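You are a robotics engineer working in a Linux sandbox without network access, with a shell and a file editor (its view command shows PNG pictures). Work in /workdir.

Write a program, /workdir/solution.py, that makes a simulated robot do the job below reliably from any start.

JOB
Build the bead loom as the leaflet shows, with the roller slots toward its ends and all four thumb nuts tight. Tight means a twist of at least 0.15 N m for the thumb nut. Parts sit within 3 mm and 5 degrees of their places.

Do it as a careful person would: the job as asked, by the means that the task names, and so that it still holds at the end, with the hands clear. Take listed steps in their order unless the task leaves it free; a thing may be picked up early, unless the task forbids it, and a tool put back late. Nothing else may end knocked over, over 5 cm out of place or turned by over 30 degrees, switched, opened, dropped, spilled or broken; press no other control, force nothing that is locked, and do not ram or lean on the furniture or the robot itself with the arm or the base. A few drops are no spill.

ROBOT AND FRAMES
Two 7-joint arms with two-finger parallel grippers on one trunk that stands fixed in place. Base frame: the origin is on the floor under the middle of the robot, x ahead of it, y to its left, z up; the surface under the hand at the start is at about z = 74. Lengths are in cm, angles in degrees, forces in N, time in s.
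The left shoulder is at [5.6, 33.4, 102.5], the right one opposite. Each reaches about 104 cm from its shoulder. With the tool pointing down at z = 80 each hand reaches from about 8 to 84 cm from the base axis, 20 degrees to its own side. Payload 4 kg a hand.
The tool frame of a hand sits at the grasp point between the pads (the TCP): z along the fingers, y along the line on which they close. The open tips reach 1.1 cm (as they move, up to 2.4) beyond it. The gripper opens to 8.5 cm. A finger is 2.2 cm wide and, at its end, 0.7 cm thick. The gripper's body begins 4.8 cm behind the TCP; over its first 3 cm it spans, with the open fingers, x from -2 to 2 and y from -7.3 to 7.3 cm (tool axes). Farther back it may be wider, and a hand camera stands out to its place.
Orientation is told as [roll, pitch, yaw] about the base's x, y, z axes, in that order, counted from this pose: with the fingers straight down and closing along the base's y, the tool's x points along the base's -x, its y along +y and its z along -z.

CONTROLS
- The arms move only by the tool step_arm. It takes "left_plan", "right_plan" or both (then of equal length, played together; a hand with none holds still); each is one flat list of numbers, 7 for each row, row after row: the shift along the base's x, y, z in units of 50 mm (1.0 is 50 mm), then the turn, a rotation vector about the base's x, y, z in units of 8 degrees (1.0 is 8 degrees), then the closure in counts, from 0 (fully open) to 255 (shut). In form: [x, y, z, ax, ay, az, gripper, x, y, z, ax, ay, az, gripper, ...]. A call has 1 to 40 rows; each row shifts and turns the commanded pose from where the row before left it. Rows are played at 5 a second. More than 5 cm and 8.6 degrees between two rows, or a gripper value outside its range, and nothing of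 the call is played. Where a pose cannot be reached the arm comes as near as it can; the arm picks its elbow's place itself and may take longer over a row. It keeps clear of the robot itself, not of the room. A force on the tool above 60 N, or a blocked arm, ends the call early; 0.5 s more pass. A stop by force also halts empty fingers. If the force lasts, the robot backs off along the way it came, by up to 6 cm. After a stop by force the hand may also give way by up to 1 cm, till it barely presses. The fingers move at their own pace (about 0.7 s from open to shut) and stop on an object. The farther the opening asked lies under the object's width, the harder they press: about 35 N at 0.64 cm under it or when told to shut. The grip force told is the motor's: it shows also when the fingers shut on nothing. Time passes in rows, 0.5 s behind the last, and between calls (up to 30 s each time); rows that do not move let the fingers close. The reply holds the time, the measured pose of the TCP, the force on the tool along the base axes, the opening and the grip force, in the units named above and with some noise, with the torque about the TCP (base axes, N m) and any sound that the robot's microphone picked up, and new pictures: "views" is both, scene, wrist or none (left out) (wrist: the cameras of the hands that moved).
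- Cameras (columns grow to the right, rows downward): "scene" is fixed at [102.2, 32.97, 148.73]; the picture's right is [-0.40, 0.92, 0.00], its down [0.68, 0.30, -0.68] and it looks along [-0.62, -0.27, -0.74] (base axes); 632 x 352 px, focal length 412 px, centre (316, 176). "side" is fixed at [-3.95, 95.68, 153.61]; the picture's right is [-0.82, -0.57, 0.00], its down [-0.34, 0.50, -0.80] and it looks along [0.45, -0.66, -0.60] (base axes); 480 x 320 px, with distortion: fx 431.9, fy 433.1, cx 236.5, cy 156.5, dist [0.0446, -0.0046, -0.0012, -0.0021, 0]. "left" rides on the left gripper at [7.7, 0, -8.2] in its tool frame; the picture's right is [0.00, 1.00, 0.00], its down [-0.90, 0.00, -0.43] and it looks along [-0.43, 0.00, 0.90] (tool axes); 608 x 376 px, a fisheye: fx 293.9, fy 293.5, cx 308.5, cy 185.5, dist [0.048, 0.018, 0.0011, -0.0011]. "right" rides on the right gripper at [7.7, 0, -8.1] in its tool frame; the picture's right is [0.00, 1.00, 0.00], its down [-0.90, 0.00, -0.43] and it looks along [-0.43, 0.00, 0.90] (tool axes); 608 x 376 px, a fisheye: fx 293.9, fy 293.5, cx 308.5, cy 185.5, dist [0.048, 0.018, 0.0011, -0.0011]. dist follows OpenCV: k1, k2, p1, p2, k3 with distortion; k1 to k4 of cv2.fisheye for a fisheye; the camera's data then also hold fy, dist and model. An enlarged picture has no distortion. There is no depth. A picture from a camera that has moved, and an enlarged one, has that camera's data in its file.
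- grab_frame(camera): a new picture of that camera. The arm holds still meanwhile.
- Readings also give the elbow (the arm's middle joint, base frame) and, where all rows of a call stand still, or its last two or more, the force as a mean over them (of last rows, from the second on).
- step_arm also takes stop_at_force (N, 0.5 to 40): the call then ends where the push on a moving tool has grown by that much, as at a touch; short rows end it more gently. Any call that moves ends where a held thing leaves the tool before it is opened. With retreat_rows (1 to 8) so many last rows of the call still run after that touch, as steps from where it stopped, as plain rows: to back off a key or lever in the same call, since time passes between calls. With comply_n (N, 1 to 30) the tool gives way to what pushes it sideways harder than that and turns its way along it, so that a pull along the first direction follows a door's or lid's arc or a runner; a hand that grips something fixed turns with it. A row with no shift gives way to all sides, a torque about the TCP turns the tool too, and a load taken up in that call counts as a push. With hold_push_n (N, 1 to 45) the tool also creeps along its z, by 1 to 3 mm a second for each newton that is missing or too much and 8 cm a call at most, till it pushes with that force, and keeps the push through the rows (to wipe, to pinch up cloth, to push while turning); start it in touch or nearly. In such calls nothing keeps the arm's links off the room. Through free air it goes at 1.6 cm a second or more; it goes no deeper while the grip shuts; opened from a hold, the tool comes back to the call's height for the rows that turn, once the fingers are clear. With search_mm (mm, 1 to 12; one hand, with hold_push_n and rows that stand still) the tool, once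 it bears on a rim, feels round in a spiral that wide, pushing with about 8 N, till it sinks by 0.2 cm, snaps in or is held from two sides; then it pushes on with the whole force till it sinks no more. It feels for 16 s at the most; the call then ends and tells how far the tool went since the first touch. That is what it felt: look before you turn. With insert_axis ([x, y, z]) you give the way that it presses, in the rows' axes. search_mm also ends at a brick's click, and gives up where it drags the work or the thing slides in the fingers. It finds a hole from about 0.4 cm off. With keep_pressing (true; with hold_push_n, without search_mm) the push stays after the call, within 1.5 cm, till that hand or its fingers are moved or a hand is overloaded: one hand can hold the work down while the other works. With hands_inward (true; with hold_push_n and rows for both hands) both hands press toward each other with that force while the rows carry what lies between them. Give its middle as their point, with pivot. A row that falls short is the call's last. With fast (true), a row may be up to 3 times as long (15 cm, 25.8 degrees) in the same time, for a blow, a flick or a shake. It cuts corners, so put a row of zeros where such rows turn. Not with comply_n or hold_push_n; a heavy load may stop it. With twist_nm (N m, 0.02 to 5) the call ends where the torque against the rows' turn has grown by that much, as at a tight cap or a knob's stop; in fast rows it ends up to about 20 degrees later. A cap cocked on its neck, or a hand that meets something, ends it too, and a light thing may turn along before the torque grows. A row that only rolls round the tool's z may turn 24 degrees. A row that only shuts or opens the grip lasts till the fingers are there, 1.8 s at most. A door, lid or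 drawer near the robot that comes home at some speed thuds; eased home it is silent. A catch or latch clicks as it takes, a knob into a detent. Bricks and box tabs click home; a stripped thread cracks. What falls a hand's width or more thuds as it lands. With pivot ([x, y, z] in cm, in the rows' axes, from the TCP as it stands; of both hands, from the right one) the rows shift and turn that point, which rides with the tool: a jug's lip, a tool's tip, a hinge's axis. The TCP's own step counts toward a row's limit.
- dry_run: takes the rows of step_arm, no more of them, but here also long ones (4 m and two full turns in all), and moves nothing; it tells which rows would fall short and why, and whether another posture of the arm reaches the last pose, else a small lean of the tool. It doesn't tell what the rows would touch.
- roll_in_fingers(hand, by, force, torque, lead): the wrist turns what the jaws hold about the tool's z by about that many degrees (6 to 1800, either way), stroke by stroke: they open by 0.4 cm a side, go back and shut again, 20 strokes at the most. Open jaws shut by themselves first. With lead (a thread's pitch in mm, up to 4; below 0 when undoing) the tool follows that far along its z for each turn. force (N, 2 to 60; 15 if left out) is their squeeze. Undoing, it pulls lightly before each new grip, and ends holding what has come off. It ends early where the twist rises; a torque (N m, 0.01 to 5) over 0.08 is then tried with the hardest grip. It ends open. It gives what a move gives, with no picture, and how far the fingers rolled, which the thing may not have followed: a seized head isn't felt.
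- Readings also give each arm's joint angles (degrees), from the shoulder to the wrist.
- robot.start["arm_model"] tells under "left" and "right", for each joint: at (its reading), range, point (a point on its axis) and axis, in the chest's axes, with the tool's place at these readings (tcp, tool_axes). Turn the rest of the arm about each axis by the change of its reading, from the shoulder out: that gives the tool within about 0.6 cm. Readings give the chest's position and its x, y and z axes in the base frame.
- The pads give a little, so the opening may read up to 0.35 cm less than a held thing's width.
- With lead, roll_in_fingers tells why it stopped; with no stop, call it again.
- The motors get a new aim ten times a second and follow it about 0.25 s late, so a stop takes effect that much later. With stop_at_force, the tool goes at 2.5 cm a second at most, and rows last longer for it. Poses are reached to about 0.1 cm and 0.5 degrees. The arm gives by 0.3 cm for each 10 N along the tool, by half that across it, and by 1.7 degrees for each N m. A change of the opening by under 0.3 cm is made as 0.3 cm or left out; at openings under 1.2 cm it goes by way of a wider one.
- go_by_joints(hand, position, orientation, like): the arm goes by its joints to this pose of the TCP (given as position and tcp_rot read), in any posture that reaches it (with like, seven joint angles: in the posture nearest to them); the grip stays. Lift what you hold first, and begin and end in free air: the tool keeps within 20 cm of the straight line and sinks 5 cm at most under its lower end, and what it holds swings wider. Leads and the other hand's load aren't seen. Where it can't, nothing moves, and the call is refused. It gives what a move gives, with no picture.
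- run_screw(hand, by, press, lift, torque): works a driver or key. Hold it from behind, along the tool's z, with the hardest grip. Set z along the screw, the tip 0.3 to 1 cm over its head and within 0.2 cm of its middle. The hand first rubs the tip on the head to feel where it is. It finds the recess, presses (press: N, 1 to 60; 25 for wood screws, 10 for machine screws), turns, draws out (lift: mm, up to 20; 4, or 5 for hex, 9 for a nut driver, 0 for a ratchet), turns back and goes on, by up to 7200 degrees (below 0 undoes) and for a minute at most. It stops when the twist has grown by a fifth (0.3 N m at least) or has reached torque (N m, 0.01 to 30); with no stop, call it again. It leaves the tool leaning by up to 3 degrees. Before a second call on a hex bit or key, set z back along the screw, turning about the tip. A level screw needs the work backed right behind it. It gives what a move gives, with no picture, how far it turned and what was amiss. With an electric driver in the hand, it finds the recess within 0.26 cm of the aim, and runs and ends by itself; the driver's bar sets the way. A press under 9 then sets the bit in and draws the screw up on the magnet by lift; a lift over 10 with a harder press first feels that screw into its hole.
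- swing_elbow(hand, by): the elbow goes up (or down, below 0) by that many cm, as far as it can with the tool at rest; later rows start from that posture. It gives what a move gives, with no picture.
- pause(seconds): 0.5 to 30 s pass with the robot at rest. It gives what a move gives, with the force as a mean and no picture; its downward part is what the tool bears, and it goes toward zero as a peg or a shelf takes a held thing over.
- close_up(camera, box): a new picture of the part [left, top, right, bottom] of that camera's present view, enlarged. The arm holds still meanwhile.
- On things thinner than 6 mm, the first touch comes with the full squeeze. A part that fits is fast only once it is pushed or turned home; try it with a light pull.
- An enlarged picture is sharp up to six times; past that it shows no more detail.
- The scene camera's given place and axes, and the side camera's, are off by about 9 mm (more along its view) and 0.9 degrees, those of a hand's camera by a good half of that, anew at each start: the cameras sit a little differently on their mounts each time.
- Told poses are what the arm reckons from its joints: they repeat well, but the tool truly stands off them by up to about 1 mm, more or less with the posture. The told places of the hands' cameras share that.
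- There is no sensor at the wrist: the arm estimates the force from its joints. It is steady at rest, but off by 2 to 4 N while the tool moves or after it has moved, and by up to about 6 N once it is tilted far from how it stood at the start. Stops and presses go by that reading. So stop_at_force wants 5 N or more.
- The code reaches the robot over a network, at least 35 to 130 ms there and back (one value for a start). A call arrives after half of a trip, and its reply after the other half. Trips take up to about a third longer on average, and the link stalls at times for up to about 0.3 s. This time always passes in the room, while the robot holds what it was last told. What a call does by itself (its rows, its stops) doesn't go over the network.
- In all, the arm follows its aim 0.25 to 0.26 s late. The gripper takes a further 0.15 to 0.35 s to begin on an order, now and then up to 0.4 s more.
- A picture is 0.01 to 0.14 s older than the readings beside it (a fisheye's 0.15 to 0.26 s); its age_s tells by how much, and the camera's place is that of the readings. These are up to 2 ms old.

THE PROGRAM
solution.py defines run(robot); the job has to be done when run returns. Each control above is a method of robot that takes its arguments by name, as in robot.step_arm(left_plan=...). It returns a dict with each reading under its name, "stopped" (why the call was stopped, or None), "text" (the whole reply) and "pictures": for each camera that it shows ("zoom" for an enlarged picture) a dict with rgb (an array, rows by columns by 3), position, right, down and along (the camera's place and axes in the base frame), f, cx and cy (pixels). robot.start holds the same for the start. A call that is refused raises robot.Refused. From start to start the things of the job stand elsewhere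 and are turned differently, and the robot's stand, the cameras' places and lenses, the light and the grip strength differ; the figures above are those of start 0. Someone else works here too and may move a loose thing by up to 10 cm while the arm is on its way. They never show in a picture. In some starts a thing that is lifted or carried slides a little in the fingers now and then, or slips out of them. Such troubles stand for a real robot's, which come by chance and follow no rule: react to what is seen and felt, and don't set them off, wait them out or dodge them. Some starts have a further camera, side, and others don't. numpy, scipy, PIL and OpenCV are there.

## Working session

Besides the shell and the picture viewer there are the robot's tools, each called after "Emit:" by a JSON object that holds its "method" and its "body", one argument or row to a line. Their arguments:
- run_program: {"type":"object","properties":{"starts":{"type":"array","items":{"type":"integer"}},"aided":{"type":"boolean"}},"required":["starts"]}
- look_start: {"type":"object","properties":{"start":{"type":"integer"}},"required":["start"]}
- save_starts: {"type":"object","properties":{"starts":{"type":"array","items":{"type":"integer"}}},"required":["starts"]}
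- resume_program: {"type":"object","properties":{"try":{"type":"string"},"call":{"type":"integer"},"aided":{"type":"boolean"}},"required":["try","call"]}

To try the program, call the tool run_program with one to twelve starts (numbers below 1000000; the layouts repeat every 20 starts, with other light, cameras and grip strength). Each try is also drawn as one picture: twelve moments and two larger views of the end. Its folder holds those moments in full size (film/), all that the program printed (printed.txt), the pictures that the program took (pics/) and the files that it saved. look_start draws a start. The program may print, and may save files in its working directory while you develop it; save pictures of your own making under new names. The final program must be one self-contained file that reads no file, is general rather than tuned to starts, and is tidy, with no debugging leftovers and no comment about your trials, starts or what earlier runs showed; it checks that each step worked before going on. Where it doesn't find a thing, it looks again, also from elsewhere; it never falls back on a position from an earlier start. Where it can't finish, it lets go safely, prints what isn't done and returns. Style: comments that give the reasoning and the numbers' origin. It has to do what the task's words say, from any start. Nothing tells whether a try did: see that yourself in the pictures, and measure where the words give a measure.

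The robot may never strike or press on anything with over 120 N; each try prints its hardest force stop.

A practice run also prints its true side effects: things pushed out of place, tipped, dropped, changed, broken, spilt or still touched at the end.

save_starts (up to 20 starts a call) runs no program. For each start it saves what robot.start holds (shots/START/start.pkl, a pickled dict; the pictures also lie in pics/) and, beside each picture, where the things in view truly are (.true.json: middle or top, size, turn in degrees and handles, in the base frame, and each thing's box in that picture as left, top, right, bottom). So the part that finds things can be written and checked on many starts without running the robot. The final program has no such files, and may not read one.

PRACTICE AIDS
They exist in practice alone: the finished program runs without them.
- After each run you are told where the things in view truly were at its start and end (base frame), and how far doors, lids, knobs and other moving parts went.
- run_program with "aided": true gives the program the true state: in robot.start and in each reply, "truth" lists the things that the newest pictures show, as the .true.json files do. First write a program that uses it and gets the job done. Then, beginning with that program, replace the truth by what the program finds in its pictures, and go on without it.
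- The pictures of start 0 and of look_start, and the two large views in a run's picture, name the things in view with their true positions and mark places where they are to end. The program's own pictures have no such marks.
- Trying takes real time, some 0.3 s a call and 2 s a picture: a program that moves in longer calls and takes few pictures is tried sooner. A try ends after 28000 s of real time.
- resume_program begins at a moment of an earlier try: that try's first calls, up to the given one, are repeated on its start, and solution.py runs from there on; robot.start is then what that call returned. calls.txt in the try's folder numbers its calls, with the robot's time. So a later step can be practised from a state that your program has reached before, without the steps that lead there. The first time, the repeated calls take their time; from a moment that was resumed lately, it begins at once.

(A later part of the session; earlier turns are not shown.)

```bash
cd /workdir && ls && cat build.sh && wc -l src/*.py && cat exp/t_flip.py && cat exp/dbg.py
```

```text
__pycache__
build.sh
dev.py
dv.py
ed.py
exp
explib.py
m7.py
m8.py
m9.py
meas1.py
meas2.py
meas3.py
meas4.py
meas5.py
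meas6.py
mont.py
old
pics
runs
sheet.py
shots
solution.py
src
start0
summ.py
td.py
tf.py
tmp
tp.py
truth.py
#!/bin/bash
# usage: build.sh main.py  -> solution.py = library + main
cd /workdir; cat src/[a-y]_*.py $1 > solution.py
   229 src/a_geom.py
   133 src/b_view.py
   121 src/c_fit.py
   207 src/d_parts.py
   277 src/e_hand.py
   367 src/f_search.py
   188 src/g_plan.py
   561 src/h_job.py
  2083 total


def main(robot):
    job=Job(robot); job.find_table(); L,R=job.hands
    def rot(p,a): return pose(p,Rotation.from_euler('xyz',a,degrees=True).as_matrix())@FINGERS_DOWN
    def st(w,h): builtins.print(w,h.side,h.pose[:3,3].round(),h.joints.round(),h.tangled)
    for h,m in((R,1),(L,-1)):
        job.use(h); job.park(h); st('parked',h)
        def flip():
            job.travel(h,rot((59,-25*m,92),(16*m,-44,-14*m))); st('back',h)
            T=rot((35,10*m,92),(0,45,150 if m==1 else 30)) if m==1 else rot((35,-10,92),(0,45,-150))
            try: job.travel(h,T)
            except Trouble as e: builtins.print(e)
            st('flipped',h)
        flip(); job.park(h); st('after park',h)
        flip()
        try:
            job.travel(h,tool((37,9*m,92),60*m)); job.travel(h,tool((42,8*m,92),140*m)); st('wound',h)
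        except Trouble as e: builtins.print(e)
        job.park(h); st('after park 2',h); job.park(h); st('after park 3',h)
        job.travel(h,tool((50,0,92),0)); st('works',h)
        # by joints from afar
        job.travel(h,tool((65,10*m,108),170*m)); h.untangle(tool((42,45*h.sign,108),45*h.sign)); st('from afar',h)


# ======== development wrappers ========
import pickle, builtins, time, traceback, sys
_LOG=open('log.txt','w'); _J=open('joints.txt','w'); _N=[0]; _S=dict(clock=0,calls=0,truth=[],t0=time.time(),where='')
np.set_printoptions(precision=2,suppress=True,linewidth=200)
def log(*a): builtins.print(f"{_S['clock']:6.0f} #{_S['calls']}",*a,file=_LOG,flush=True)
def print(*a):
    if sys.exc_info()[0] not in (None,Trouble) and not issubclass(sys.exc_info()[0],Budget): log(traceback.format_exc())
    log('PRINT',*a); builtins.print(f"{_S['clock']:.0f}",*a)
def extra(reply): return [l for l in reply['text'].split('\n') if not l.startswith(('left_','right_','chest','clock','left joints','right joints','truth'))]
def show(name,*ms):
    ims={}
    for m in ms:
      for o in (m.outlines if hasattr(m,'outlines') else m):
        im=ims.setdefault(id(o.view),o.view.rgb[:,:,::-1].copy()); W=int(round(max(.05*o.scale,2))); off,w=o.match(W)
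        for p,k,ww in zip(o.pixels,off,w):
            cv2.circle(im,(int(p[0]*16),int(p[1]*16)),14,(0,255,0) if ww>0 and abs(k)<.65*W else (0,0,255),-1,cv2.LINE_AA,4)
    for im in ims.values():
        cv2.imwrite(f'd{_N[0]:03d}_{name}.jpg',im,[cv2.IMWRITE_JPEG_QUALITY,80]); _N[0]+=1
    return _N[0]-1
def six(T): return np.r_[T[:3,3],Rotation.from_matrix(T[:3,:3]).as_rotvec(degrees=True)]
class Budget(BaseException): pass
class Proxy:
    def __init__(s,r): s._r=r; s.start=r.start; s.Refused=r.Refused
    def __getattr__(s,n):
        f=getattr(s._r,n)
        def call(**k):
            _S['calls']+=1
            if _S['calls']>_S.get('most',2500) or time.time()-_S['t0']>_S.get('secs',7000): raise Budget()
            r=f(**k)
            _S['clock']=r.get('clock',_S['clock'])
            if r.get('truth'): _S['truth']=r['truth']
            _S['sq']=max(_S.get('sq',0),r.get('left_finger_force',0),r.get('right_finger_force',0))
            if n in('step_arm','go_by_joints','swing_elbow'):
                sd=k.get('hand') or ('left' if 'left_plan' in k else 'right')
                builtins.print(_S['calls'],sd,*[np.round(r[sd+'_'+q]).astype(int).tolist() for q in('position','tcp_rot','joint angles','elbow')],file=_J,flush=True)
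            if n in('step_arm','dry_run'):
                e=[l.replace('the force on the tool changed by as much as was asked','FORCE').replace('the torque grew by the amount asked','TWIST').split('; the commanded')[0][:170] for l in extra(r) if 'every row is in reach' not in l]
                if e:
                    sd='left' if 'left_plan' in k else 'right'
                    log('   ',n,{a:b for a,b in k.items() if 'plan' not in a},e,r.get(sd+'_position'),r.get(sd+'_contact_force'),r.get(sd+'_grip_width'))
            return r
        return call
_locate=locate
def locate(views,shape,guess,*a,**k):
    m=_locate(views,shape,guess,*a,**k); who=sys._getframe(1).f_code.co_name
    log('  ',who,six(inverse(guess)@m.pose),f'sh {m.share:.2f} n {m.count} d{show(who,m):03d}',f'within {m.share_within(0.1):.2f}' if who=='see_loom' else ''); return m
def _trace(cls,name,after=None):
    f=getattr(cls,name)
    def g(self,*a,**k):
        def d(x):
            if isinstance(x,Hand): return x.side
            if isinstance(x,Move): return f'{x.hand.side} {x.part.kind.name} {x.part.middle}>{x.goal[:3,3]} cost {x.cost:.1f} lean {lean_of(x.part.pose@x.grip.pose):.0f}/{lean_of(x.goal@x.grip.pose):.0f} wind {x.hand.winding(x.part.pose@x.grip.pose):.0f}/{x.hand.winding(x.goal@x.grip.pose):.0f} open {x.grip.opening:.1f}'
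            if isinstance(x,Seat): return f'{x.kind.name}@{x.pose[:2,3]}'
            if isinstance(x,Kind): return x.name
            if isinstance(x,np.ndarray) and x.size==3: return x
            return ''
        log(name,*map(d,a)); t=time.time(); r=f(self,*a,**k)
        if after: after(self,r,*a)
        return r
    setattr(cls,name,g)
def _line(t): return f'{t.kind.name} {t.middle} yaw {bearing(t.pose[:3,0]):.0f} up {t.pose[2,:3]}'+(' ?' if t.in_doubt else '')
def _dump(name,b,views,**k):
    pickle.dump(dict(views=[dict(pic=dict(v.picture,rgb=cv2.imencode('.png',v.rgb)[1]),pose=v.pose,blockers=v.blockers) for v in views],table=b.table.__dict__,base=b.base and b.base.pose,
        seats=[(s.filled,s.done) for s in b.seats],others=[(t.kind.name,t.pose,t.in_doubt) for t in b.others],in_hand=b.in_hand and b.in_hand.name,stocked=b.stocked,truth=_S['truth'],**k),open(f"{name}{_S['calls']:04d}.pkl",'wb'))
def _truth(name):
    for t in _S['truth']:
        if name.split()[-1] in t['name'] and 'rack' not in t['name'] and 'rest' not in t['name']: log('      TRUE',t['name'],t['centre'],t.get('yaw'),t.get('size'))
_ts=Bench.take_stock
def take_stock(b,views,within=None):
    _dump('stock',b,views,within=within); old=list(b.others); t0=time.time(); _ts(b,views,within)
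    log('take_stock',f'{time.time()-t0:.0f}s base',six(b.base.pose),'table',b.table.low,b.table.high,round(b.table.z,2),'missing',[k.name for k in(LEAFLET,RACK,REST,CHEEK,ROLLER,COMB,NUT) if b.missing(k)])
    for t in old:
        if t not in b.others: log('    gone',_line(t))
    for t in b.others:
        if t not in old: log('    new',_line(t))
    for k in(CHEEK,ROLLER,COMB,NUT):
        if old and b.open_seats(k): _truth(k.name)
Bench.take_stock=take_stock
_in=Bench.inspect
def inspect(b,views,part):
    _dump('insp',b,views,part=b.others.index(part)); old=list(b.others); t0=time.time(); log('inspect',_line(part))
    _in(b,views,part)
    for t in b.others:
        if t not in old:
            m=confirm(views,t,solids_of(b.things(but=[t])),0.2)
            log(f'    is {time.time()-t0:.0f}s',_line(t),m and f'sh {m.share:.2f} d{show("inspect",m):03d}')
Bench.inspect=inspect
for _n in('find_table','survey','look_round','take','set_down','put_aside','make_room','leave','insert','start_nut','tighten','finish'): _trace(Job,_n)
_trace(Job,'calibrate',lambda s,r,h: log('  camera',six(h.camera),'base',six(s.bench.base.pose)))
_trace(Job,'see_seated',lambda s,r,h,seat: log('  seated',six(r[1])))
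_trace(Job,'turn_nut',lambda s,r,h,n,p: log('  turned',p,f'{r[0]:.1f}',r[1],'squeeze',_S.get('sq')))
_sp=Job.see_part
def see_part(s,h,p,k): _sp(s,h,p,k); log('      part',p.middle,f'tilt {angle(p.pose[:3,2],UP):.1f}')
Job.see_part=see_part
PATIENCE=16
_run=run
def run(robot):
    try: (main if 'main' in globals() else _run)(Proxy(robot))
    except Budget: print('BUDGET')
    except Exception: log(traceback.format_exc()); builtins.print(traceback.format_exc()[-600:])
    log('real',round(time.time()-_S['t0']))
```

```bash
cd /workdir && cat src/e_hand.py
```

```text
# ---------------------------------------------------------------------------
# A hand
# ---------------------------------------------------------------------------

FINGERS_DOWN = pose(axes=np.diag([-1.0, 1.0, -1.0]))
FULLY_OPEN = 8.52
STILL = np.zeros(6)


def tool(position, yaw, pitch=0.0):
    """A tool pose. At yaw 0 the camera is on the robot's side; a positive pitch turns its view toward straight down."""
    return pose(position) @ turn(z=yaw) @ turn(y=pitch) @ FINGERS_DOWN


def yaw_of(T):
    """The turn about the vertical that is left once the tool's lean is taken out."""
    R = T[:3, :3] @ FINGERS_DOWN[:3, :3]
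    return float(np.degrees(np.arctan2(R[1, 0] - R[0, 1], R[0, 0] + R[1, 1])))


def lean_of(T):
    return angle(T[..., :3, 2], -UP)


def tip_reach(width):
    """How far the finger tips lie beyond the TCP at an opening; the pads were measured in the hand's own pictures."""
    return float(np.interp(width, [0, 1.33, 2.83, 5.24, 7.0, 8.53], [2.37, 2.35, 2.27, 1.97, 1.55, 1.06]))


def pads(width):
    """The two pads in the tool frame: 3.75 x 2.18 x 0.67 cm, with the tips' corners rounded by 0.49."""
    tip, a = tip_reach(width), np.radians(np.linspace(0, 90, 5))
    corner = np.c_[0.6 + 0.49 * np.cos(a), tip - 0.49 + 0.49 * np.sin(a)]
    pad = plate([(-1.09, tip - 3.75), (1.09, tip - 3.75), *corner, *(corner[::-1] * [-1, 1])], 0.67)
    ends = pad.edges[:, :2]
    pad.edges[(np.ptp(ends[..., 1], axis=1) > 0.1) & (ends[:, 0, 2] > tip - 1), 4, 0] = 0    # no edges in the rounding
    pad = pad.moved(shift(y=width / 2 + 0.335))
    return pad + pad.moved(turn(z=180))


def jaw_pieces(width, tip):
    """Both fingers and the palm as pairs of oblongs in the tool frame, measured in the other hand's pictures."""
    side = width / 2
    levels = [oblong((-half, half), span, z) for half, span, z in [
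        (2.0, (0, 4.0), -10.2), (2.0, (0.5, 6.3 + side / 4), -7.6),                          # links
        (1.45, (side, side + 3.1), tip - 4.65), (1.1, (side, side + 1.3), tip - 3.75),       # knuckle
        (1.1, (side, side + 1.25), tip - 0.65), (1.1, (side, side + 0.7), tip - 0.35),       # pad and its back
        (0.75, (side, side + 0.7), tip)]]
    finger = np.array(list(zip(levels, levels[1:])))
    return [*finger, *(finger * [-1, -1, 1]), np.array([oblong((-2, 2), (-3.8, 3.8), z) for z in (-10.2, -5.1)])]


@lru_cache(None)
def jaws(width):
    """Solids that enclose what the camera sees of its own hand, with 0.15 cm to spare."""
    pieces = jaw_pieces(width, tip_reach(width))
    return Shape((), [loft(piece).solids[0] + [0, 0, 0, 0.15] for piece in pieces])


@lru_cache(None)
def skin(opening, width):
    """Points on the outside of the whole hand at an opening, with the tips as far out as they come at width."""
    def faces(piece, spacing):
        points = np.array(piece, float)[:, [0, 1, 3, 2]].reshape(2, 2, 2, 3)
        for axis in range(3):
            first, last = np.split(points, 2, axis)
            count = int(np.linalg.norm(last - first, axis=-1).max() / spacing) + 2
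            points = np.concatenate([first + t * (last - first) for t in np.linspace(0, 1, count)], axis)
        inner = np.zeros(points.shape[:3], bool)
        inner[1:-1, 1:-1, 1:-1] = True
        return points[~inner]
    blocks = [((-4.5, 4.5), (-4.5, 4.5), (-36, -10.2)), ((-5.4, -3), (-2.5, 2.5), (-12.3, -8.3)),    # body
              ((6.5, 9.8), (-1.3, 1.3), (-12.7, -8)), ((3.3, 7.6), (-4.6, 4.6), (-17.2, -13.4))]     # camera
    return np.vstack([faces(p, 0.45 if p[0, 0, 2] > -4 else 0.9) for p in jaw_pieces(opening, tip_reach(width))]
                     + [faces([oblong(x, y, h) for h in z], 2.0) for x, y, z in blocks])


def way(A, B, spin, step, turn_step=8.0):
    """Poses along the straight line from A to B, turning by spin about the vertical; long ways ease in and out.

    The tool's lean doesn't go round with the spin, so that the wrist moves about straight as well.
    """
    first, last = (turn_between(tool(T[:3, 3], yaw_of(T)), T) for T in (A, B))
    count = int(np.ceil(max(gap(A, B)[0] / step, (abs(spin) + norm(last - first)) / turn_step, 1)))
    shares = np.ones(count) if count < 3 else np.r_[0.5, np.ones(count - 1), 0.5]
    return [pose(A[:3, 3] + t * (B[:3, 3] - A[:3, 3])) @ turn(*(first + t * (last - first)))
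            @ tool((0, 0, 0), yaw_of(A) + t * spin) for t in np.cumsum(shares) / shares.sum()]


def rows_through(poses):
    return [np.r_[B[:3, 3] - A[:3, 3], turn_between(A, B)] for A, B in zip(poses, poses[1:])]


class Hand:
    """One arm with its gripper and camera. load is the part that it holds, at its pose in the tool frame."""

    def __init__(self, robot, side):
        self.robot, self.side = robot, side
        self.sign = 1 if side == 'left' else -1
        self.closure, self.load, self.load_width, self.stuck = 0, None, None, False
        self.read(robot.start)
        self.aim = self.pose
        model = robot.start['arm_model'][side]
        joints = np.array(model['point']) + robot.start['chest position']
        self.shoulder = joints[1]
        self.upper_arm, self.lower_arm = norm(joints[3] - joints[1]), norm(joints[5] - joints[3])
        self.hand_length = norm(np.subtract(model['tcp'], model['point'][5]))
        self.lens = robot.start['pictures'][side]
        self.camera = inverse(self.pose) @ told_pose(self.lens)

    def read(self, reply):
        def value(name):
            return np.array(reply[f'{self.side}_{name}'], float)
        axes = Rotation.from_euler('xyz', value('tcp_rot'), degrees=True).as_matrix()
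        self.pose = pose(value('position'), axes) @ FINGERS_DOWN
        self.force, self.joints = value('contact_force'), value('joint angles')
        self.width, self.squeeze = float(value('grip_width')), float(value('finger_force'))
        return reply

    # -- reach; these take one tool pose or a stack of them --

    def wrist(self, T):
        """From the shoulder to the wrist."""
        return T[..., :3, 3] - self.hand_length * T[..., :3, 2] - self.shoulder

    def forearm(self, T):
        """The way that the forearm points, with the elbow up."""
        wrist = self.wrist(T)
        span, along = np.linalg.norm(wrist, axis=-1, keepdims=True), unit(wrist)
        cos = np.clip((span ** 2 + self.lower_arm ** 2 - self.upper_arm ** 2) / (2 * span * self.lower_arm), -1, 1)
        return along * cos - unit(UP - along * along[..., 2:]) * np.sqrt(1 - cos ** 2)

    def winding(self, T):
        """How far the last joint is wound from its stop, 0 to 360 degrees.

        The stop lies where the camera points at the elbow. The elbow hangs outward, which is worth about 10 degrees.
        """
        return (self.sign * bearing(np.einsum('...i,...ij->...j', -self.forearm(T), T[..., :3, :3])) + 10) % 360

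    def strain(self, T):
        """What a pose costs the arm: 0 if it is easy, infinite if it is out of reach."""
        span, longest = np.linalg.norm(self.wrist(T), axis=-1), self.upper_arm + self.lower_arm
        bend, to_stop = angle(self.forearm(T), T[..., :3, 2]), np.abs(wrap(self.winding(T)))
        # The elbow folds to a span of 24.3 cm and the wrist bends by 117 degrees. A straight wrist swings wildly.
        # Beyond 24 cm on the other side the other hand is in the way.
        possible = ((span > 27) & (span < longest - 1.5) & (bend > 15) & (bend < 112) & (to_stop > 12)
                    & (self.sign * T[..., 1, 3] > -24) & (self.sign * (self.wrist(T) + self.shoulder)[..., 1] > -24))
        excess = [(span - longest + 6) / 4, (38 - span) / 8, (bend - 100) / 10, (35 - bend) / 10, (35 - to_stop) / 20]
        return np.where(possible, sum(np.maximum(e, 0) ** 2 for e in excess), np.inf)

    def spin(self, A, B):
        """The turn about the vertical that takes the tool from A, near where it is, to B without passing the stop."""
        wound = self.winding(A)
        wound += 360 * round((180 - self.joints[6] - wound) / 360)
        wanted = self.sign * (self.winding(B) - wound) + wrap(bearing(self.wrist(B)) - bearing(self.wrist(A)))
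        return wanted + wrap(yaw_of(B) - yaw_of(A) - wanted)

    def plan_of(self, rows):
        plan = np.c_[np.array(rows) / [5, 5, 5, 8, 8, 8], np.full(len(rows), self.closure)]
        return {f'{self.side}_plan': plan.ravel().tolist()}

    def can_reach(self, T):
        """The robot's own word on coming down to T from above."""
        above = shift(z=10) @ T
        rows = rows_through([self.aim, *way(self.aim, above, self.spin(self.aim, above), 15.0, 30.0), T])
        return f'{self.side} hand would fall short' not in self.robot.dry_run(**self.plan_of(rows))

    # -- moving --

    def play(self, rows, **options):
        """Plays rows of (shift, rotation vector), in as many calls as they need. Returns why it stopped, or None.

        Rows add to the commanded pose, which is not told, so it is counted along in aim. Joint friction keeps the
        tool up to 0.1 cm and 0.5 degrees off it, now this way and now that; so aim only leans toward the readings,
        and takes them over where the two have plainly parted.
        """
        for i in range(0, len(rows), 40):
            part = rows[i:i + 40]
            stopped = self.read(self.robot.step_arm(**self.plan_of(part), **options))['stopped']
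            for row in part:
                self.aim = pose(self.aim[:3, 3] + row[:3], (turn(*row[3:]) @ self.aim)[:3, :3])
            (off, turned), free = gap(self.aim, self.pose), abs(self.force[2]) < 4
            if stopped or off > (0.25 if free else 1.2) or turned > 1.5:
                self.aim = self.pose
            elif free and np.abs(part).sum() > 2:
                self.aim = pose(0.75 * self.aim[:3, 3] + 0.25 * self.pose[:3, 3],
                                (turn(*(0.25 * turn_between(self.aim, self.pose))) @ self.aim)[:3, :3])
            if self.load and self.width < self.load_width - 0.6:
                name = self.load.kind.name
                self.let_go(self.load_width + 0.6)    # lest the fingers catch it anew, by a corner
                raise Trouble(f'a {name} slipped out of the fingers', self.pose[:3, 3])
            if stopped:
                return stopped
        return None

    def follow(self, poses, **options):
        """Goes through the poses and comes to rest at the last."""
        if not (np.abs(poses[-1][:3, 3] - self.shoulder) < 110).all():
            raise Trouble('a reckoning led out of the room')
        stopped = self.play(rows_through([self.aim, *poses]) + [STILL], **options)
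        off, turned = gap(self.pose, poses[-1])
        self.stuck = not stopped and (off > 0.5 or turned > 3)
        if off > 0.5 or turned > 3:
            self.aim = self.pose
            raise Trouble(f'the {self.side} hand {"met something" if stopped else "fell short"}', self.pose[:3, 3])

    def go(self, T, step=3.0, **options):
        """Moves straight to a pose nearby, turning the shorter way."""
        self.follow(way(self.aim, T, wrap(yaw_of(T) - yaw_of(self.aim)), step), **options)

    def feel_to(self, T, step, force):
        """Moves toward T until it touches. Returns whether it did."""
        rows = rows_through([self.aim, *way(self.aim, T, wrap(yaw_of(T) - yaw_of(self.aim)), step)])
        return self.play(rows + [STILL], stop_at_force=force) is not None

    def roll(self, degrees, step, **options):
        """Turns the upright tool about itself, counter-clockwise from above. Returns whether it was stopped."""
        count = int(np.ceil(abs(degrees) / step))
        return count > 0 and self.play([np.r_[0, 0, 0, 0, 0, degrees / count]] * count, **options) is not None

    @property
    def tangled(self):
        """Shoulder and wrist each have a second posture, with joint 1 or 5 a half turn round, that soon meets a stop."""
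        return self.stuck or np.abs(self.joints[[0, 4]]).max() > 100

    def untangle(self, T):
        """Goes to T by the joints, into the posture with the elbow up and the wrist bent down. This is for free air."""
        angles = Rotation.from_matrix((T @ FINGERS_DOWN)[:3, :3]).as_euler('xyz', degrees=True)
        with suppress(self.robot.Refused):
            self.read(self.robot.go_by_joints(hand=self.side, position=T[:3, 3].tolist(), orientation=angles.tolist(),
                                              like=[0, 30, 0, 90, 0, 70, 0]))
        self.aim, self.stuck = self.pose, False

    def open_to(self, width):
        """Sets the closure for the rows to come."""
        self.closure = int(np.clip(round(255 * (1 - width / FULLY_OPEN)), 0, 255))

    def grip(self, width):
        self.open_to(width)
        self.play([STILL] * 3)

    def let_go(self, width):
        self.load = None
        self.grip(width)

    def body(self):
        """Points on the hand and its load in the tool frame, for the opening that it has and for the one asked."""
        widths = {round(self.width * 2) / 2, round(2 * FULLY_OPEN * (1 - self.closure / 255)) / 2}
        return np.vstack([skin(w, w) for w in widths] + ([self.load.shape.corners] if self.load else []))

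    # -- looking --

    def aimed_at(self, point, distance, yaw, pitch=0.0):
        """The tool pose that has this point in the middle of the camera's picture."""
        T = tool((0, 0, 0), yaw, pitch)
        T[:3, 3] = point - apply(T @ self.camera, [0, 0, distance])
        return T

    def view_of(self, picture):
        return View(picture, self.pose @ self.camera, jaws(round(self.width, 1)).moved(self.pose).solids)

    def look(self):
        return self.view_of(self.robot.grab_frame(camera=self.side)['pictures'][self.side])

    def enlarge(self, low, high):
        reply = self.robot.close_up(camera=self.side, box=[int(v) for v in (*low, *high)])
        return self.view_of(reply['pictures']['zoom'])

    def look_closely(self, points, margin):
        """An enlarged picture of these points and margin cm round them."""
        wide = self.view_of(self.lens)
        pixels = wide.project(points)
        extra = margin * wide.focal[0] / np.linalg.norm(points - wide.eye, axis=1).min()
        low = np.clip(pixels.min(0) - extra, 0, [wide.width - 60, wide.height - 60])
        return self.enlarge(low, np.clip(pixels.max(0) + extra, low + 60, [wide.width, wide.height]))
```

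```bash
cd /workdir && cat src/h_job.py
```

```text
# ---------------------------------------------------------------------------
# The job
# ---------------------------------------------------------------------------

TABLE_HEIGHT = 74.0    # about, until it is measured
HIGH = 11.5            # long ways keep this far over the table: above the finished loom, wherever it was pushed to
GUARD = 10             # N that end a move down among things; the force reading strays by up to 6
TWIST = 0.3            # N m that end a stroke: more than the reading mostly strays, less than the pads pass on
NUT_OPENING = 3.8      # the fingers turn freely round a nut's corners (2.7 cm) and still clear the roller
PATIENCE = 40          # steps without a further seat done, before it gives up


class Job:
    def __init__(self, robot):
        self.hands = [Hand(robot, 'left'), Hand(robot, 'right')]
        self.bench = Bench(None)
        self.setbacks = Trouble, robot.Refused, ValueError    # the last is a fit that breaks down on a bad picture
        self.failures = []    # (side, tool pose, penalty) of the grips that came to nothing
        self.surveys = self.rounds = 0
        self.searched = False    # whether the whole table was searched since a part was last taken

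    # -- getting about --

    def travel(self, hand, target, opening=None):
        """Goes up until nothing is in the way, across, and down to the target. An empty hand opens on the way."""
        opening = None if hand.load else opening
        relief = Relief(self.bench.table.z + HIGH, self.bench.things(), 1.5)
        closure = hand.closure
        if opening:
            hand.open_to(opening)
        body, hand.closure = hand.body(), closure
        level = max(T[2, 3] - relief.clearance(apply(T, body))
                    for T in [hand.aim, *way(hand.aim, target, hand.spin(hand.aim, target), 1.5)])
        if level > hand.aim[2, 3] + 0.2:
            hand.go(shift(z=level - hand.aim[2, 3]) @ hand.aim)
        if opening:
            hand.open_to(opening)
        over = shift(z=max(level - target[2, 3], 0)) @ target
        hand.follow(way(hand.aim, over, hand.spin(hand.aim, over), 3.0 if hand.load else 4.0))
        if level > target[2, 3]:
            hand.go(target, 1.0, stop_at_force=GUARD)

    def park(self, hand):
        """Up and out to the hand's own side, where it is clear of the work and of the other arm."""
        spot = tool((42, 45 * hand.sign, self.bench.table.z + 29), 45 * hand.sign)
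        try:
            if gap(hand.pose, spot)[0] > 2:
                self.travel(hand, spot)
        except Trouble:
            if not hand.stuck:
                raise
            # By its joints the hand may stray and sink by 5 cm, so it first rises that far over the leaflet's top.
            spot = shift(z=5) @ spot
            hand.play([np.r_[0, 0, (spot[2, 3] - hand.aim[2, 3]) / 10, 0, 0, 0]] * 10)
        if hand.tangled:
            hand.untangle(spot)

    def use(self, hand):
        for other in self.hands:
            if other is not hand or hand.tangled:
                self.park(other)
        return hand

    def hand_for(self, point):
        """The hand that is busy with a part, or else the one on that side."""
        return self.use(max(self.hands, key=lambda hand: (hand.load is not None, hand.sign * point[1])))

    def vantage(self, hand, point, distance, heading, pitch=20):
        """A pose that shows the point, drawn toward the middle of the arm's range as far as need be.

        At heading 0 the camera is on the shoulder's side of the tool; a pitch of 25 looks straight down.
        """
        outward = bearing(point - hand.shoulder)
        T = hand.aimed_at(point, distance, outward + hand.sign * heading, pitch)
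        pull = (apply(turn(z=outward), (40, 0, 0)) - hand.wrist(T)) * [1, 1, 0]
        relief = Relief(self.bench.table.z + HIGH, self.bench.things(), 1.5)
        poses = [pose(share * pull) @ T for share in np.linspace(0, 1, 21)]
        poses = [shift(z=max(-relief.clearance(apply(T, hand.body())), 0)) @ T for T in poses]
        return next((T for T in poses if hand.strain(T) < 1.5), poses[-1])

    # -- getting to know the table --

    def find_table(self):
        """Looks down and ahead with each hand, from well above all that stands on a table. Returns the views."""
        views, height = [], TABLE_HEIGHT + 34
        for hand in reversed(self.hands):
            hand.go(shift(z=height - hand.aim[2, 3]) @ hand.aim)
            for pitch in (15, -10):
                lookout = tool((44, 22 * hand.sign, height), 10 * hand.sign, pitch)
                hand.follow(way(hand.aim, lookout, hand.spin(hand.aim, lookout), 4.0))
                views.append(hand.look())
            if hand.tangled:
                hand.untangle(hand.aim)
        self.bench.table = Table(views, TABLE_HEIGHT)
        return views

    def survey(self):
        """Views of the whole table. Each survey looks from other sides than the one before."""
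        table, views = self.bench.table, []
        middle, swerve = (table.low[1] + table.high[1]) / 2, 50 * (self.surveys % 3)
        self.surveys += 1
        for hand in reversed(self.hands):
            self.use(hand)
            # The far half is seen with the camera ahead of the fingers, which would hide it otherwise.
            for deep, aside, heading in ((14, 38, 25), (14, 13, 25), (32, 12, 170), (32, 35, 170)):
                point = np.array([table.low[0] + deep, middle + hand.sign * aside, table.z])
                self.travel(hand, self.vantage(hand, point, 38, heading + swerve), FULLY_OPEN)
                views.append(hand.look())
        return views

    def calibrate(self, hand):
        """Finds how the camera truly sits on the hand, from four looks at the base and at the hand's own pads."""
        bench, stands, views, outlines = self.bench, [], [], []
        self.use(hand)
        for heading, pitch, distance in ((20, 0, 26), (90, 22, 24), (170, 10, 26), (260, -15, 28)):
            self.travel(hand, self.vantage(hand, bench.base.middle - 3 * X, distance, heading, pitch), FULLY_OPEN)
            height, width = hand.lens['rgb'].shape[:2]
            views.append(hand.enlarge(((width - height) / 2, 0), ((width + height) / 2, height)))
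            stands.append(hand.pose)
            match = locate(views[-1:], BASE.shape, bench.base.pose, [1.5, 1.5, 1.2, 0, 0, 2], [1, 1, 1, 1, 1, 3])
            if match.share < 0.5:
                raise Trouble('the base is not where it was seen')
            outlines += match.outlines

        # The unknowns: the camera on its mount, the base on the table, and the arm's small error at each stand.
        camera, base = hand.camera, bench.base.pose
        spread = np.array([0.6] * 6 + [1, 1, 1, 2] + [0.04, 0.04, 0.04, 0.08, 0.08, 0.08] * len(views))

        def mount(x):
            return camera @ nudge(x[:6])

        def placed(x, k):
            return stands[k] @ nudge(x[10 + 6 * k:16 + 6 * k]) @ mount(x), base @ nudge([*x[6:9], 0, 0, x[9]])

        def misfit(x):
            offs = [o.view.image_of(apply(np.linalg.solve(*placed(x, k)), o.points[::10])) - o.pixels[::10]
                    for k, o in enumerate(outlines)]
            return np.r_[np.concatenate(offs).ravel() / 3, x / spread]

        x = least_squares(misfit, np.zeros(len(spread)), x_scale=spread).x
        camera, base = mount(x), placed(x, 0)[1]
        on_base = [(view, BASE.shape, (), partial(placed, k=k)) for k, view in enumerate(views)]
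        x = adjust(on_base, spread, 0.4)[0]

        # A camera that is slid along the tool or turned about it shows just what a base raised or turned as much
        # would. The pads tell the two apart. Their edges lie close together, so a plain fit could take the wrong ones.
        tips, near_views = pads(hand.width), [View(view.picture, mount(x)) for view in views]
        back = inverse(locate(near_views, tips, np.eye(4), [0, 0, 0.6, 0, 0, 2], [0.1, 0.1, 0.3, 0.2, 0.2, 1]).pose)
        camera, base = back @ mount(x), placed(x, 0)[1] @ FINGERS_DOWN @ back @ FINGERS_DOWN
        on_pads = [(view, tips, (), lambda x: (mount(x), np.eye(4))) for view in near_views]
        x, share, _ = adjust(on_base + on_pads, spread, 0.2)
        if share < LIKELY:
            raise Trouble(f'the looks of the {hand.side} hand at the base disagree')
        hand.camera, base = rigid(mount(x)), placed(x, 0)[1]
        bench.table.z = base[2, 3]
        bench.set_base(base)

    def get_to_know(self):
        bench = self.bench
        views = self.survey() if bench.table else self.find_table()    # a second try looks from elsewhere
        bench.find_base(views)
        for hand in self.hands:
            self.calibrate(hand)
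        bench.take_stock(self.survey())

    def views_round(self, point, radius, distance):
        """Enlarged pictures of all within a radius of a point, from three sides that differ from time to time."""
        hand, views = self.hand_for(point), []
        self.rounds += 1
        for heading in np.array([20, 115, 210]) + 25 * (self.rounds % 4):
            self.travel(hand, self.vantage(hand, point, distance, heading, 12), FULLY_OPEN)
            views.append(hand.look_closely(circle(*point, radius), 1))
            views[-1].blockers += hand.load.shape.moved(hand.pose).solids if hand.load else []
        return views

    def look_round(self, point):
        """Takes stock near a point. 18 cm covers a part that was moved, or that fell and rolled."""
        point = np.r_[point[:2], self.bench.table.z]
        self.bench.take_stock(self.views_round(point, 18, 34), (point, 18))

    # -- close looks --

    def see_part(self, hand, part, slack):
        """Corrects a loose part's pose, which is known to about slack cm."""
        kind, known = part.kind, solids_of(self.bench.things(but=[part]))
        view = hand.look_closely(part.shape.corners, slack + 1)
        swing = min(np.degrees(slack / kind.radius), 15)
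        match = kind.locate(view, part.pose, [slack, slack, 0, 0, 0, swing], [0.5, 0.5, 0.3, 2, 2, 5],
                            known, pose(part.middle))
        if not match.likely:
            raise Trouble(f'a {kind.name} is not where it was seen', part.middle)
        part.pose, turned = match.pose, gap(part.pose, match.pose)[1]
        if turned > 90:
            raise Trouble(f'a {kind.name} faces the other way than it seemed to')

    def see_load(self, hand, view):
        """Corrects the pose of the part in the fingers, and looks farther afield as long as the fit is not sure.

        The part may have slid down along the pads, which are 3.75 cm long, and it may have swung between them.
        """
        load, pinch, spread = hand.load, hand.pose @ shift(z=1.5), [0.3, 0.05, 0.3, 0.5, 3, 0.5]
        held = hand.pose @ load.pose
        fits = [locate([view], load.kind.shape, held, [0.5, 0, 0.5, 0, 6, 0], spread, frame=pinch)]
        for swings in ((-10, 0, 10), range(-90, 91, 10)):
            if max(fit.share for fit in fits) < SURE:
                guesses = [pinch @ nudge([x, 0, z, 0, swing, 0]) @ inverse(pinch) @ held
                           for x, z, swing in product(np.arange(-1.5, 1.6, 0.5), np.arange(-1, 3.6, 0.5), swings)]
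                fits += [refine([view], load.kind.shape, T, spread, 0.3, frame=pinch) for T in guesses]
        match = max(fits, key=lambda fit: fit.evidence)
        if not match.likely:
            raise Trouble(f'the {load.kind.name} in the fingers is not to be made out')
        load.pose = inverse(hand.pose) @ match.pose

    def see_loom(self, view, seat, part):
        """The base's pose as this picture has it near the seat, with the seat's part in the way.

        What is read off one picture shares that picture's errors, so they drop out between part and seat.
        """
        bench = self.bench
        match = locate([view], bench.loom(but=[seat]), bench.base.pose, [0.5, 0.5, 0, 0, 0, 2],
                       [0.3, 0.3, 0.1, 0.1, 0.1, 1], solids_of([part, *bench.others]),
                       pose((bench.base.pose @ seat.pose)[:3, 3]))
        if match.share_within(0.1) < 0.72:    # the cheeks have that much play; without one, 0.6 at most is left
            bench.doubt(seat)
            raise Trouble('the loom does not stand as it was built', bench.base.middle)
        bench.set_base(match.pose)
        return match.pose

    def round_seat(self, seat):
        """Points that frame a seat's part and the end of the base that it belongs to."""
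        end = np.sign(seat.pose[0, 3])
        return apply(self.bench.base.pose, [*oblong((7 * end, 15 * end), (-6.2, 6.2), BASE_TOP),
                                            *apply(seat.pose, seat.kind.shape.corners)])

    def see_seated(self, hand, seat):
        """A filled seat's pose, and its part's pose in it. A part that doesn't sit there counts as loose again."""
        bench, kind = self.bench, seat.kind
        view = hand.look_closely(self.round_seat(seat), 0.5)
        loom = self.see_loom(view, seat, Thing(kind, bench.base.pose @ seat.pose))
        goal, known = loom @ seat.pose, solids_of(bench.others) + bench.loom(but=[seat]).moved(loom).solids
        up = FIRST_THREAD / 2 if kind is NUT else 0    # a nut may be anywhere on its thread, and turned any way
        match = kind.locate(view, shift(z=up) @ goal, [0.2, 0.2, 0.2 + up, 0, 0, 15 if up else 0],
                            [0.2, 0.2, 0.3, 2, 2, 10], known)
        # The job allows 3 mm and 5 degrees; a look is good to about 0.5 mm and 1 degree.
        beside, askew = seat.misfit(inverse(loom) @ match.pose)
        if not match.likely or beside > 0.24 or askew > 4:
            seat.filled = False
            bench.doubt(seat)
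            raise Trouble(f'a {kind.name} does not sit in its place', goal[:3, 3])
        return goal, inverse(goal) @ match.pose

    # -- handling parts --

    def take(self, move, planner):
        """Takes a part, after a look from nearby and another with the fingers already round it."""
        hand, part, grip = move.hand, move.part, move.grip
        self.failures.append((hand.side, part.pose @ grip.pose, 6.5))    # until it has worked
        part.in_doubt = True
        stand = part.pose @ grip.pose @ shift(z=-7)
        deficit = -planner.soft.clearance(apply(stand, skin(grip.opening, grip.width)))
        self.travel(hand, shift(z=max(deficit, 0)) @ stand, grip.opening)
        self.see_part(hand, part, 0.8)
        grip, _ = planner.clear(grip, part.pose)
        if not grip:
            raise Trouble(f'a {part.kind.name} lies too near to something for the grip that was meant')
        hand.go(shift(z=7) @ part.pose @ grip.pose)
        hand.go(part.pose @ grip.pose, 1.0, stop_at_force=GUARD)
        self.see_part(hand, part, 0.4)
        hand.go(part.pose @ grip.pose, 0.5, stop_at_force=GUARD)
        hand.grip(0)
        if abs(hand.width - grip.width) > 0.35:
            hand.let_go(grip.opening)
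            raise Trouble(f'the fingers did not close on a {part.kind.name} as they should', part.middle)
< truncated lines 276-280 >
...p.pose)), hand.width
        hand.go(shift(z=2.5) @ hand.aim, 1.0)

    def release(self, hand, opening):
        self.bench.in_hand = None
        hand.let_go(opening)
        hand.go(shift(z=6) @ hand.aim, 1.5)

    def tool_for(self, hand, goal):
        """The tool pose that has the load at the goal, if the arm can take it and it is clear."""
        T = goal @ inverse(hand.load.pose)
        relief = Relief(self.bench.table.z, self.bench.things())
        if not np.isfinite(hand.strain(T)) or relief.clearance(apply(T, skin(*[round(hand.width, 1)] * 2))) < -0.1:
            raise Trouble(f'the {hand.load.kind.name} has shifted too far in the fingers')
        return T

    def set_down(self, move):
        """Leaves the load on the table, let down until it touches. How it then lies has to be seen."""
        hand, kind = move.hand, move.hand.load.kind
        T = move.goal @ inverse(hand.load.pose)
        self.travel(hand, shift(z=5) @ T)    # higher than it can have slid
        with suppress(Trouble):              # if it can't be set down as planned, it is set down as it hangs
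            self.see_load(hand, hand.look_closely(apply(hand.pose, hand.load.shape.corners), 3))
            T = self.tool_for(hand, move.goal)
        hand.go(shift(z=max(hand.aim[2, 3] - T[2, 3], 2)) @ T, 1.0)
        hand.feel_to(shift(z=-1) @ T, 0.4, 7)
        self.bench.others.append(Thing(kind, move.goal, in_doubt=True))
        self.release(hand, move.grip.opening)

    def put_aside(self, hand):
        """Frees the hand of a part that it can't go on with: on the nearest good spot, upright if that can be."""
        part = Thing(hand.load.kind, hand.pose @ hand.load.pose)
        width = round(hand.load_width, 1)
        grip = Grip(inverse(hand.load.pose), apply(inverse(hand.load.pose), UP), width, width + 1.2, 0)
        planner = Planner(self.bench, part, [hand], self.failures)
        spots = list(planner.free_spots())
        for flips, spot in product(range(3), spots):
            for move in planner.set_downs(part, {hand: [(grip, 0)]}, spot, flips)[:3]:
                if hand.can_reach(move.goal @ grip.pose):
                    return self.set_down(move)
        if not spots:
            raise Trouble(f'there is no room to set a {part.kind.name} down')
        hanging = tool(spots[0], bearing(spots[0] - hand.shoulder) + 90 * hand.sign) @ hand.load.pose
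        goal = shift(z=spots[0][2] - apply(hanging, part.kind.shape.corners)[:, 2].min()) @ hanging
        return self.set_down(Move(hand, part, grip, goal, 0))

    def insert(self, move, seat):
        """Lowers the load into its seat, steered by pictures that show both. Returns the seat's pose as last seen.

        The pads fix the part sideways; along them only its depth in the picture tells. So after two misses the aim
        goes to and fro along the pads, in steps of the play that the seats have.
        """
        hand, kind, loom = move.hand, seat.kind, self.bench.base.pose
        place, offsets = inverse(loom) @ move.goal, [0, 0, 0.12, -0.12, 0.24, -0.24]
        self.travel(hand, shift(z=kind.entry + 3) @ move.goal @ inverse(hand.load.pose))
        for _ in range(12):
            view = hand.look_closely(np.vstack([self.round_seat(seat), apply(hand.pose, hand.load.shape.corners)]), 0.5)
            self.see_load(hand, view)
            loom = self.see_loom(view, seat, Thing(kind, hand.pose @ hand.load.pose))
            T = self.tool_for(hand, loom @ place)
            T = pose(offsets[0] * unit(np.cross(T[:3, 1], UP))) @ T
            ready = shift(z=kind.entry + 0.4) @ T
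            off, turned = gap(hand.pose, ready)
            hand.go(shift(z=max(hand.aim[2, 3] - ready[2, 3], 0)) @ ready, 1.0)    # across first, then down
            if off > 0.3 or turned > 2:
                hand.go(ready, 1.0, stop_at_force=GUARD)
                continue
            hand.feel_to(shift(z=-0.4) @ T, 0.3, 6 if kind is NUT else 9)
            if hand.pose[2, 3] - T[2, 3] < 0.25:
                return loom @ seat.pose
            hand.go(ready, 1.0)
            offsets.pop(0)
            if not offsets:
                break
        self.bench.doubt(seat)
        raise Trouble(f'a {kind.name} would not go into its place')

    def start_nut(self, hand, stud):
        """The first stroke, about the stud and not about the tool: the nut may sit off the middle of the pads."""
        if lean_of(hand.pose) > 6:
            raise Trouble('a nut sits askew in the fingers')
        pressed = shift(z=hand.pose[2, 3] - hand.aim[2, 3] - 0.1) @ hand.aim    # 3 N, so that the thread catches
        room = STROKE + hand.sign * (hand.winding(hand.pose) - wound_back(hand))
        poses = [stud @ shift(z=-a / 3600) @ turn(z=-a) @ inverse(stud) @ pressed for a in np.arange(0, room, 7.5)]
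        hand.play(rows_through([hand.aim, *poses]))
        self.bench.in_hand = None
        hand.let_go(NUT_OPENING)

    def nut_grip(self, hand, nut):
        """The upright tool pose round a nut on its stud, across flats, with the wrist wound back."""
        position = nut[:3, 3] + (0.95 + tip_reach(NUT_FLATS)) * UP    # the tips pass 0.25 over the comb's spring
        poses = [tool(position, bearing(nut[:3, 0]) + a) for a in range(0, 360, 30)]
        return min(poses, key=lambda T: abs(hand.winding(T) - wound_back(hand)))

    def turn_nut(self, hand, nut, pull_up):
        """Grips the nut, turns it and lets go. Returns how far the shut fingers went, and if a twist stopped them."""
        hand.go(self.nut_grip(hand, nut), 1.0, stop_at_force=GUARD)
        hand.grip(0)
        if abs(hand.width - NUT_FLATS) > 0.35:
            hand.let_go(NUT_OPENING)
            raise Trouble('the fingers did not close on a nut as they should', nut[:3, 3])
        start = yaw_of(hand.pose)
        if pull_up:
            stopped = hand.roll(-60, 1.5, twist_nm=TWIST)
            hand.roll(-14, 1.5)    # a stop lets the wrist spring back, which can ease the nut; this is half a flat
        else:
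            hand.play([np.r_[0, 0, -0.06, 0, 0, 0]])    # what the stroke will sink
            stopped = hand.roll(-STROKE, 20, twist_nm=TWIST)
        went = yaw_of(hand.pose) - start
        if pull_up:    # the last thing that the nut feels is a turn onward: the fingers open while that goes on
            hand.open_to(NUT_OPENING)
            hand.roll(-6, 1)
        hand.let_go(NUT_OPENING)
        return went, stopped

    def tighten(self, hand, seat):
        """Runs a nut down in strokes, with a look after each, and pulls it up once it seems to have met the comb.

        The twist reading strays by more than the 0.15 N m asked, so a stop proves nothing. The proof is a nut that is
        down and that stayed behind the turning fingers, for the pads slip round it at 0.3 N m at the least.
        """
        stud, due, stopped, pull_up = self.bench.base.pose @ seat.pose, None, False, False
        for _ in range(24):    # six turns take ten strokes
            # The wrist winds back above the nut. Lower down, a finger that brushed the spring could throw the end over.
            over = shift(z=NUT_TOP) @ self.nut_grip(hand, stud)
            hand.go(tool(over[:3, 3], yaw_of(hand.aim)), 1.0)
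            hand.roll(hand.spin(hand.aim, over), 20)
            stud, nut = self.see_seated(hand, seat)
            heading, down = bearing(nut[:3, 0]), nut[2, 3] < 0.2
            behind = due is not None and 6 < (heading - due) % 30 < 23    # its flats repeat every 30 degrees
            if down and behind and pull_up:
                return hand.go(shift(z=4) @ hand.aim, 1.5)
            pull_up = down and (stopped or behind) and not pull_up
            went, stopped = self.turn_nut(hand, stud @ nut, pull_up)
            due = heading + went
        raise Trouble('a nut does not come tight')

    def finish(self, seat, hand=None):
        """Makes sure of a filled seat. The hand that has just filled it is still there."""
        goal = self.bench.base.pose @ seat.pose
        if seat.kind is NUT:
            if not hand:
                hand = self.use(min(self.hands, key=lambda h: h.strain(shift(z=7) @ self.nut_grip(h, goal))))
                self.travel(hand, shift(z=NUT_TOP) @ self.nut_grip(hand, goal), NUT_OPENING)
            self.tighten(hand, seat)
        else:
            if not hand:
                hand = self.hand_for(goal[:3, 3])
                self.travel(hand, self.vantage(hand, goal[:3, 3], 22, 60, 0), FULLY_OPEN)
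            self.see_seated(hand, seat)
        seat.done = True

    def choose(self, kind):
        """The next move for a kind, its planner, and the seat that it fills (None if the part stops over)."""
        bench = self.bench
        empty, parts = bench.open_seats(kind), bench.of_kind(kind)
        goals = [bench.base.pose @ seat.landing for seat in empty]
        planners = [Planner(bench, part, self.hands, self.failures) for part in parts]
        takes = [planner.takes(part) for planner, part in zip(planners, parts)]
        moves = [[planner.move(part, ways, goal, kind is NUT) for goal in goals]
                 for planner, part, ways in zip(planners, parts, takes)]
        # The parts are dealt out to the seats as a whole, so that the last isn't left with one it can't reach.
        # One that has fallen on the base goes first, since it may lie in the way of another.
        costs = np.array([[move.cost if move else 30 for move in row] for row in moves])
        on_base = [Relief(0, [bench.base]).under(part.shape.corners).any() for part in parts]
        for i, j in sorted(zip(*linear_sum_assignment(costs)), key=lambda pair: (not on_base[pair[0]], costs[pair])):
            if moves[i][j]:
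                return moves[i][j], planners[i], empty[j]
            move = planners[i].stopover(parts[i], takes[i], goals[j])
            if move:
                return move, planners[i], None
        return None, None, None

    def make_room(self, kind):
        """Draws a part that no grip gets on with away from its neighbours, with the shut finger tips on its top."""
        for part in self.bench.of_kind(kind):
            part.in_doubt = True
            hand, touch, way_out = Planner(self.bench, part, self.hands, self.failures).drag(part)
            if hand:
                self.travel(self.use(hand), shift(z=4) @ touch)
                hand.grip(0)
                if hand.feel_to(shift(z=-0.5) @ touch, 0.4, 6):
                    part.pose = pose(way_out) @ part.pose
                    hand.play([np.r_[0, 0, -0.2, 0, 0, 0], STILL])    # the arm's give makes this about 7 N
                    hand.feel_to(pose(way_out) @ hand.aim, 0.4, 2 * GUARD)
                return hand.go(shift(z=6) @ hand.aim, 1.5)
        raise Trouble(f'no {kind.name} lies so that it can be taken')

    def fetch(self, kind):
        """Does the next thing that brings a part of this kind nearer to its seat."""
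        bench = self.bench
        if bench.missing(kind) and not (self.searched and bench.of_kind(kind)):
            if self.searched:
                bench.phantoms.clear()    # one of them may have been wronged
            self.searched = True
            bench.take_stock(self.survey())
            if not bench.of_kind(kind):
                raise Trouble(f'no {kind.name} is to be seen')
        for part in bench.of_kind(kind):
            if part.in_doubt:
                return bench.inspect(self.views_round(part.middle, kind.radius + 3, 24), part)
        move, planner, seat = self.choose(kind)
        if not move:
            return self.make_room(kind)
        hand = self.use(move.hand)
        for T in (move.part.pose @ move.grip.pose, move.goal @ move.grip.pose):
            if not hand.can_reach(T):
                self.failures.append((hand.side, T, HOPELESS))
                raise Trouble(f'the {hand.side} arm has no posture for the grip that was meant')
        self.searched = False
        self.take(move, planner)
        if not seat:
            return self.set_down(move)
        goal = self.insert(move, seat)
        if kind is NUT:
            self.start_nut(hand, goal)
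        else:
            self.release(hand, move.grip.opening)
        seat.filled = True
        return self.finish(seat, hand)

    def recover(self, trouble):
        """Gets the picture of the table right again and the hands empty."""
        self.bench.in_hand = next((hand.load.kind for hand in self.hands if hand.load), None)
        if getattr(trouble, 'near', None) is not None:
            self.look_round(trouble.near)
        for hand in self.hands:
            if hand.load:
                self.put_aside(hand)

    def work(self):
        """Fills the seats in the leaflet's order, and looks the rollers over once more: nothing holds them down."""
        known, trouble, looked_over, patience, most_done = False, None, False, PATIENCE, 0
        while patience > 0:
            patience -= 1
            try:
                if not known:
                    self.get_to_know()
                    known = True
                elif trouble:
                    self.recover(trouble)
                trouble = None
                seat = min((s for s in self.bench.seats if not s.done), key=lambda s: not s.filled, default=None)
                if seat and seat.filled:
                    self.finish(seat)
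                elif seat:
                    self.fetch(seat.kind)
                elif looked_over:
                    return
                else:
                    looked_over = True
                    for seat in self.bench.seats:
                        seat.done = seat.kind is not ROLLER
            except self.setbacks as new:
                trouble = new
                print(f'Trouble: {trouble}.')
            done = sum(seat.done for seat in self.bench.seats)
            if done > most_done:
                most_done, patience = done, PATIENCE

    def leave(self):
        """Ends with both hands empty and clear. A part that finds no good spot is let down where it hangs."""
        for hand in sorted(self.hands, key=lambda hand: not hand.load):
            with suppress(*self.setbacks):
                if hand.load:
                    self.put_aside(hand)
            with suppress(*self.setbacks):
                if hand.load:
                    hand.feel_to(shift(z=self.bench.table.z - hand.aim[2, 3]) @ hand.aim, 0.5, 7)
                    self.release(hand, hand.width + 1.2)
            with suppress(*self.setbacks):
                if self.bench.table:
                    self.park(hand)


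def run(robot):
    job = Job(robot)
    job.work()
    job.leave()
    undone = [seat.kind.name + (' (set on, but not made sure of)' if seat.filled else '')
              for seat in job.bench.seats if not seat.done]
    print(f'Not done: {", ".join(undone)}.' if undone else 'The loom is built and its four nuts are tight.')
```

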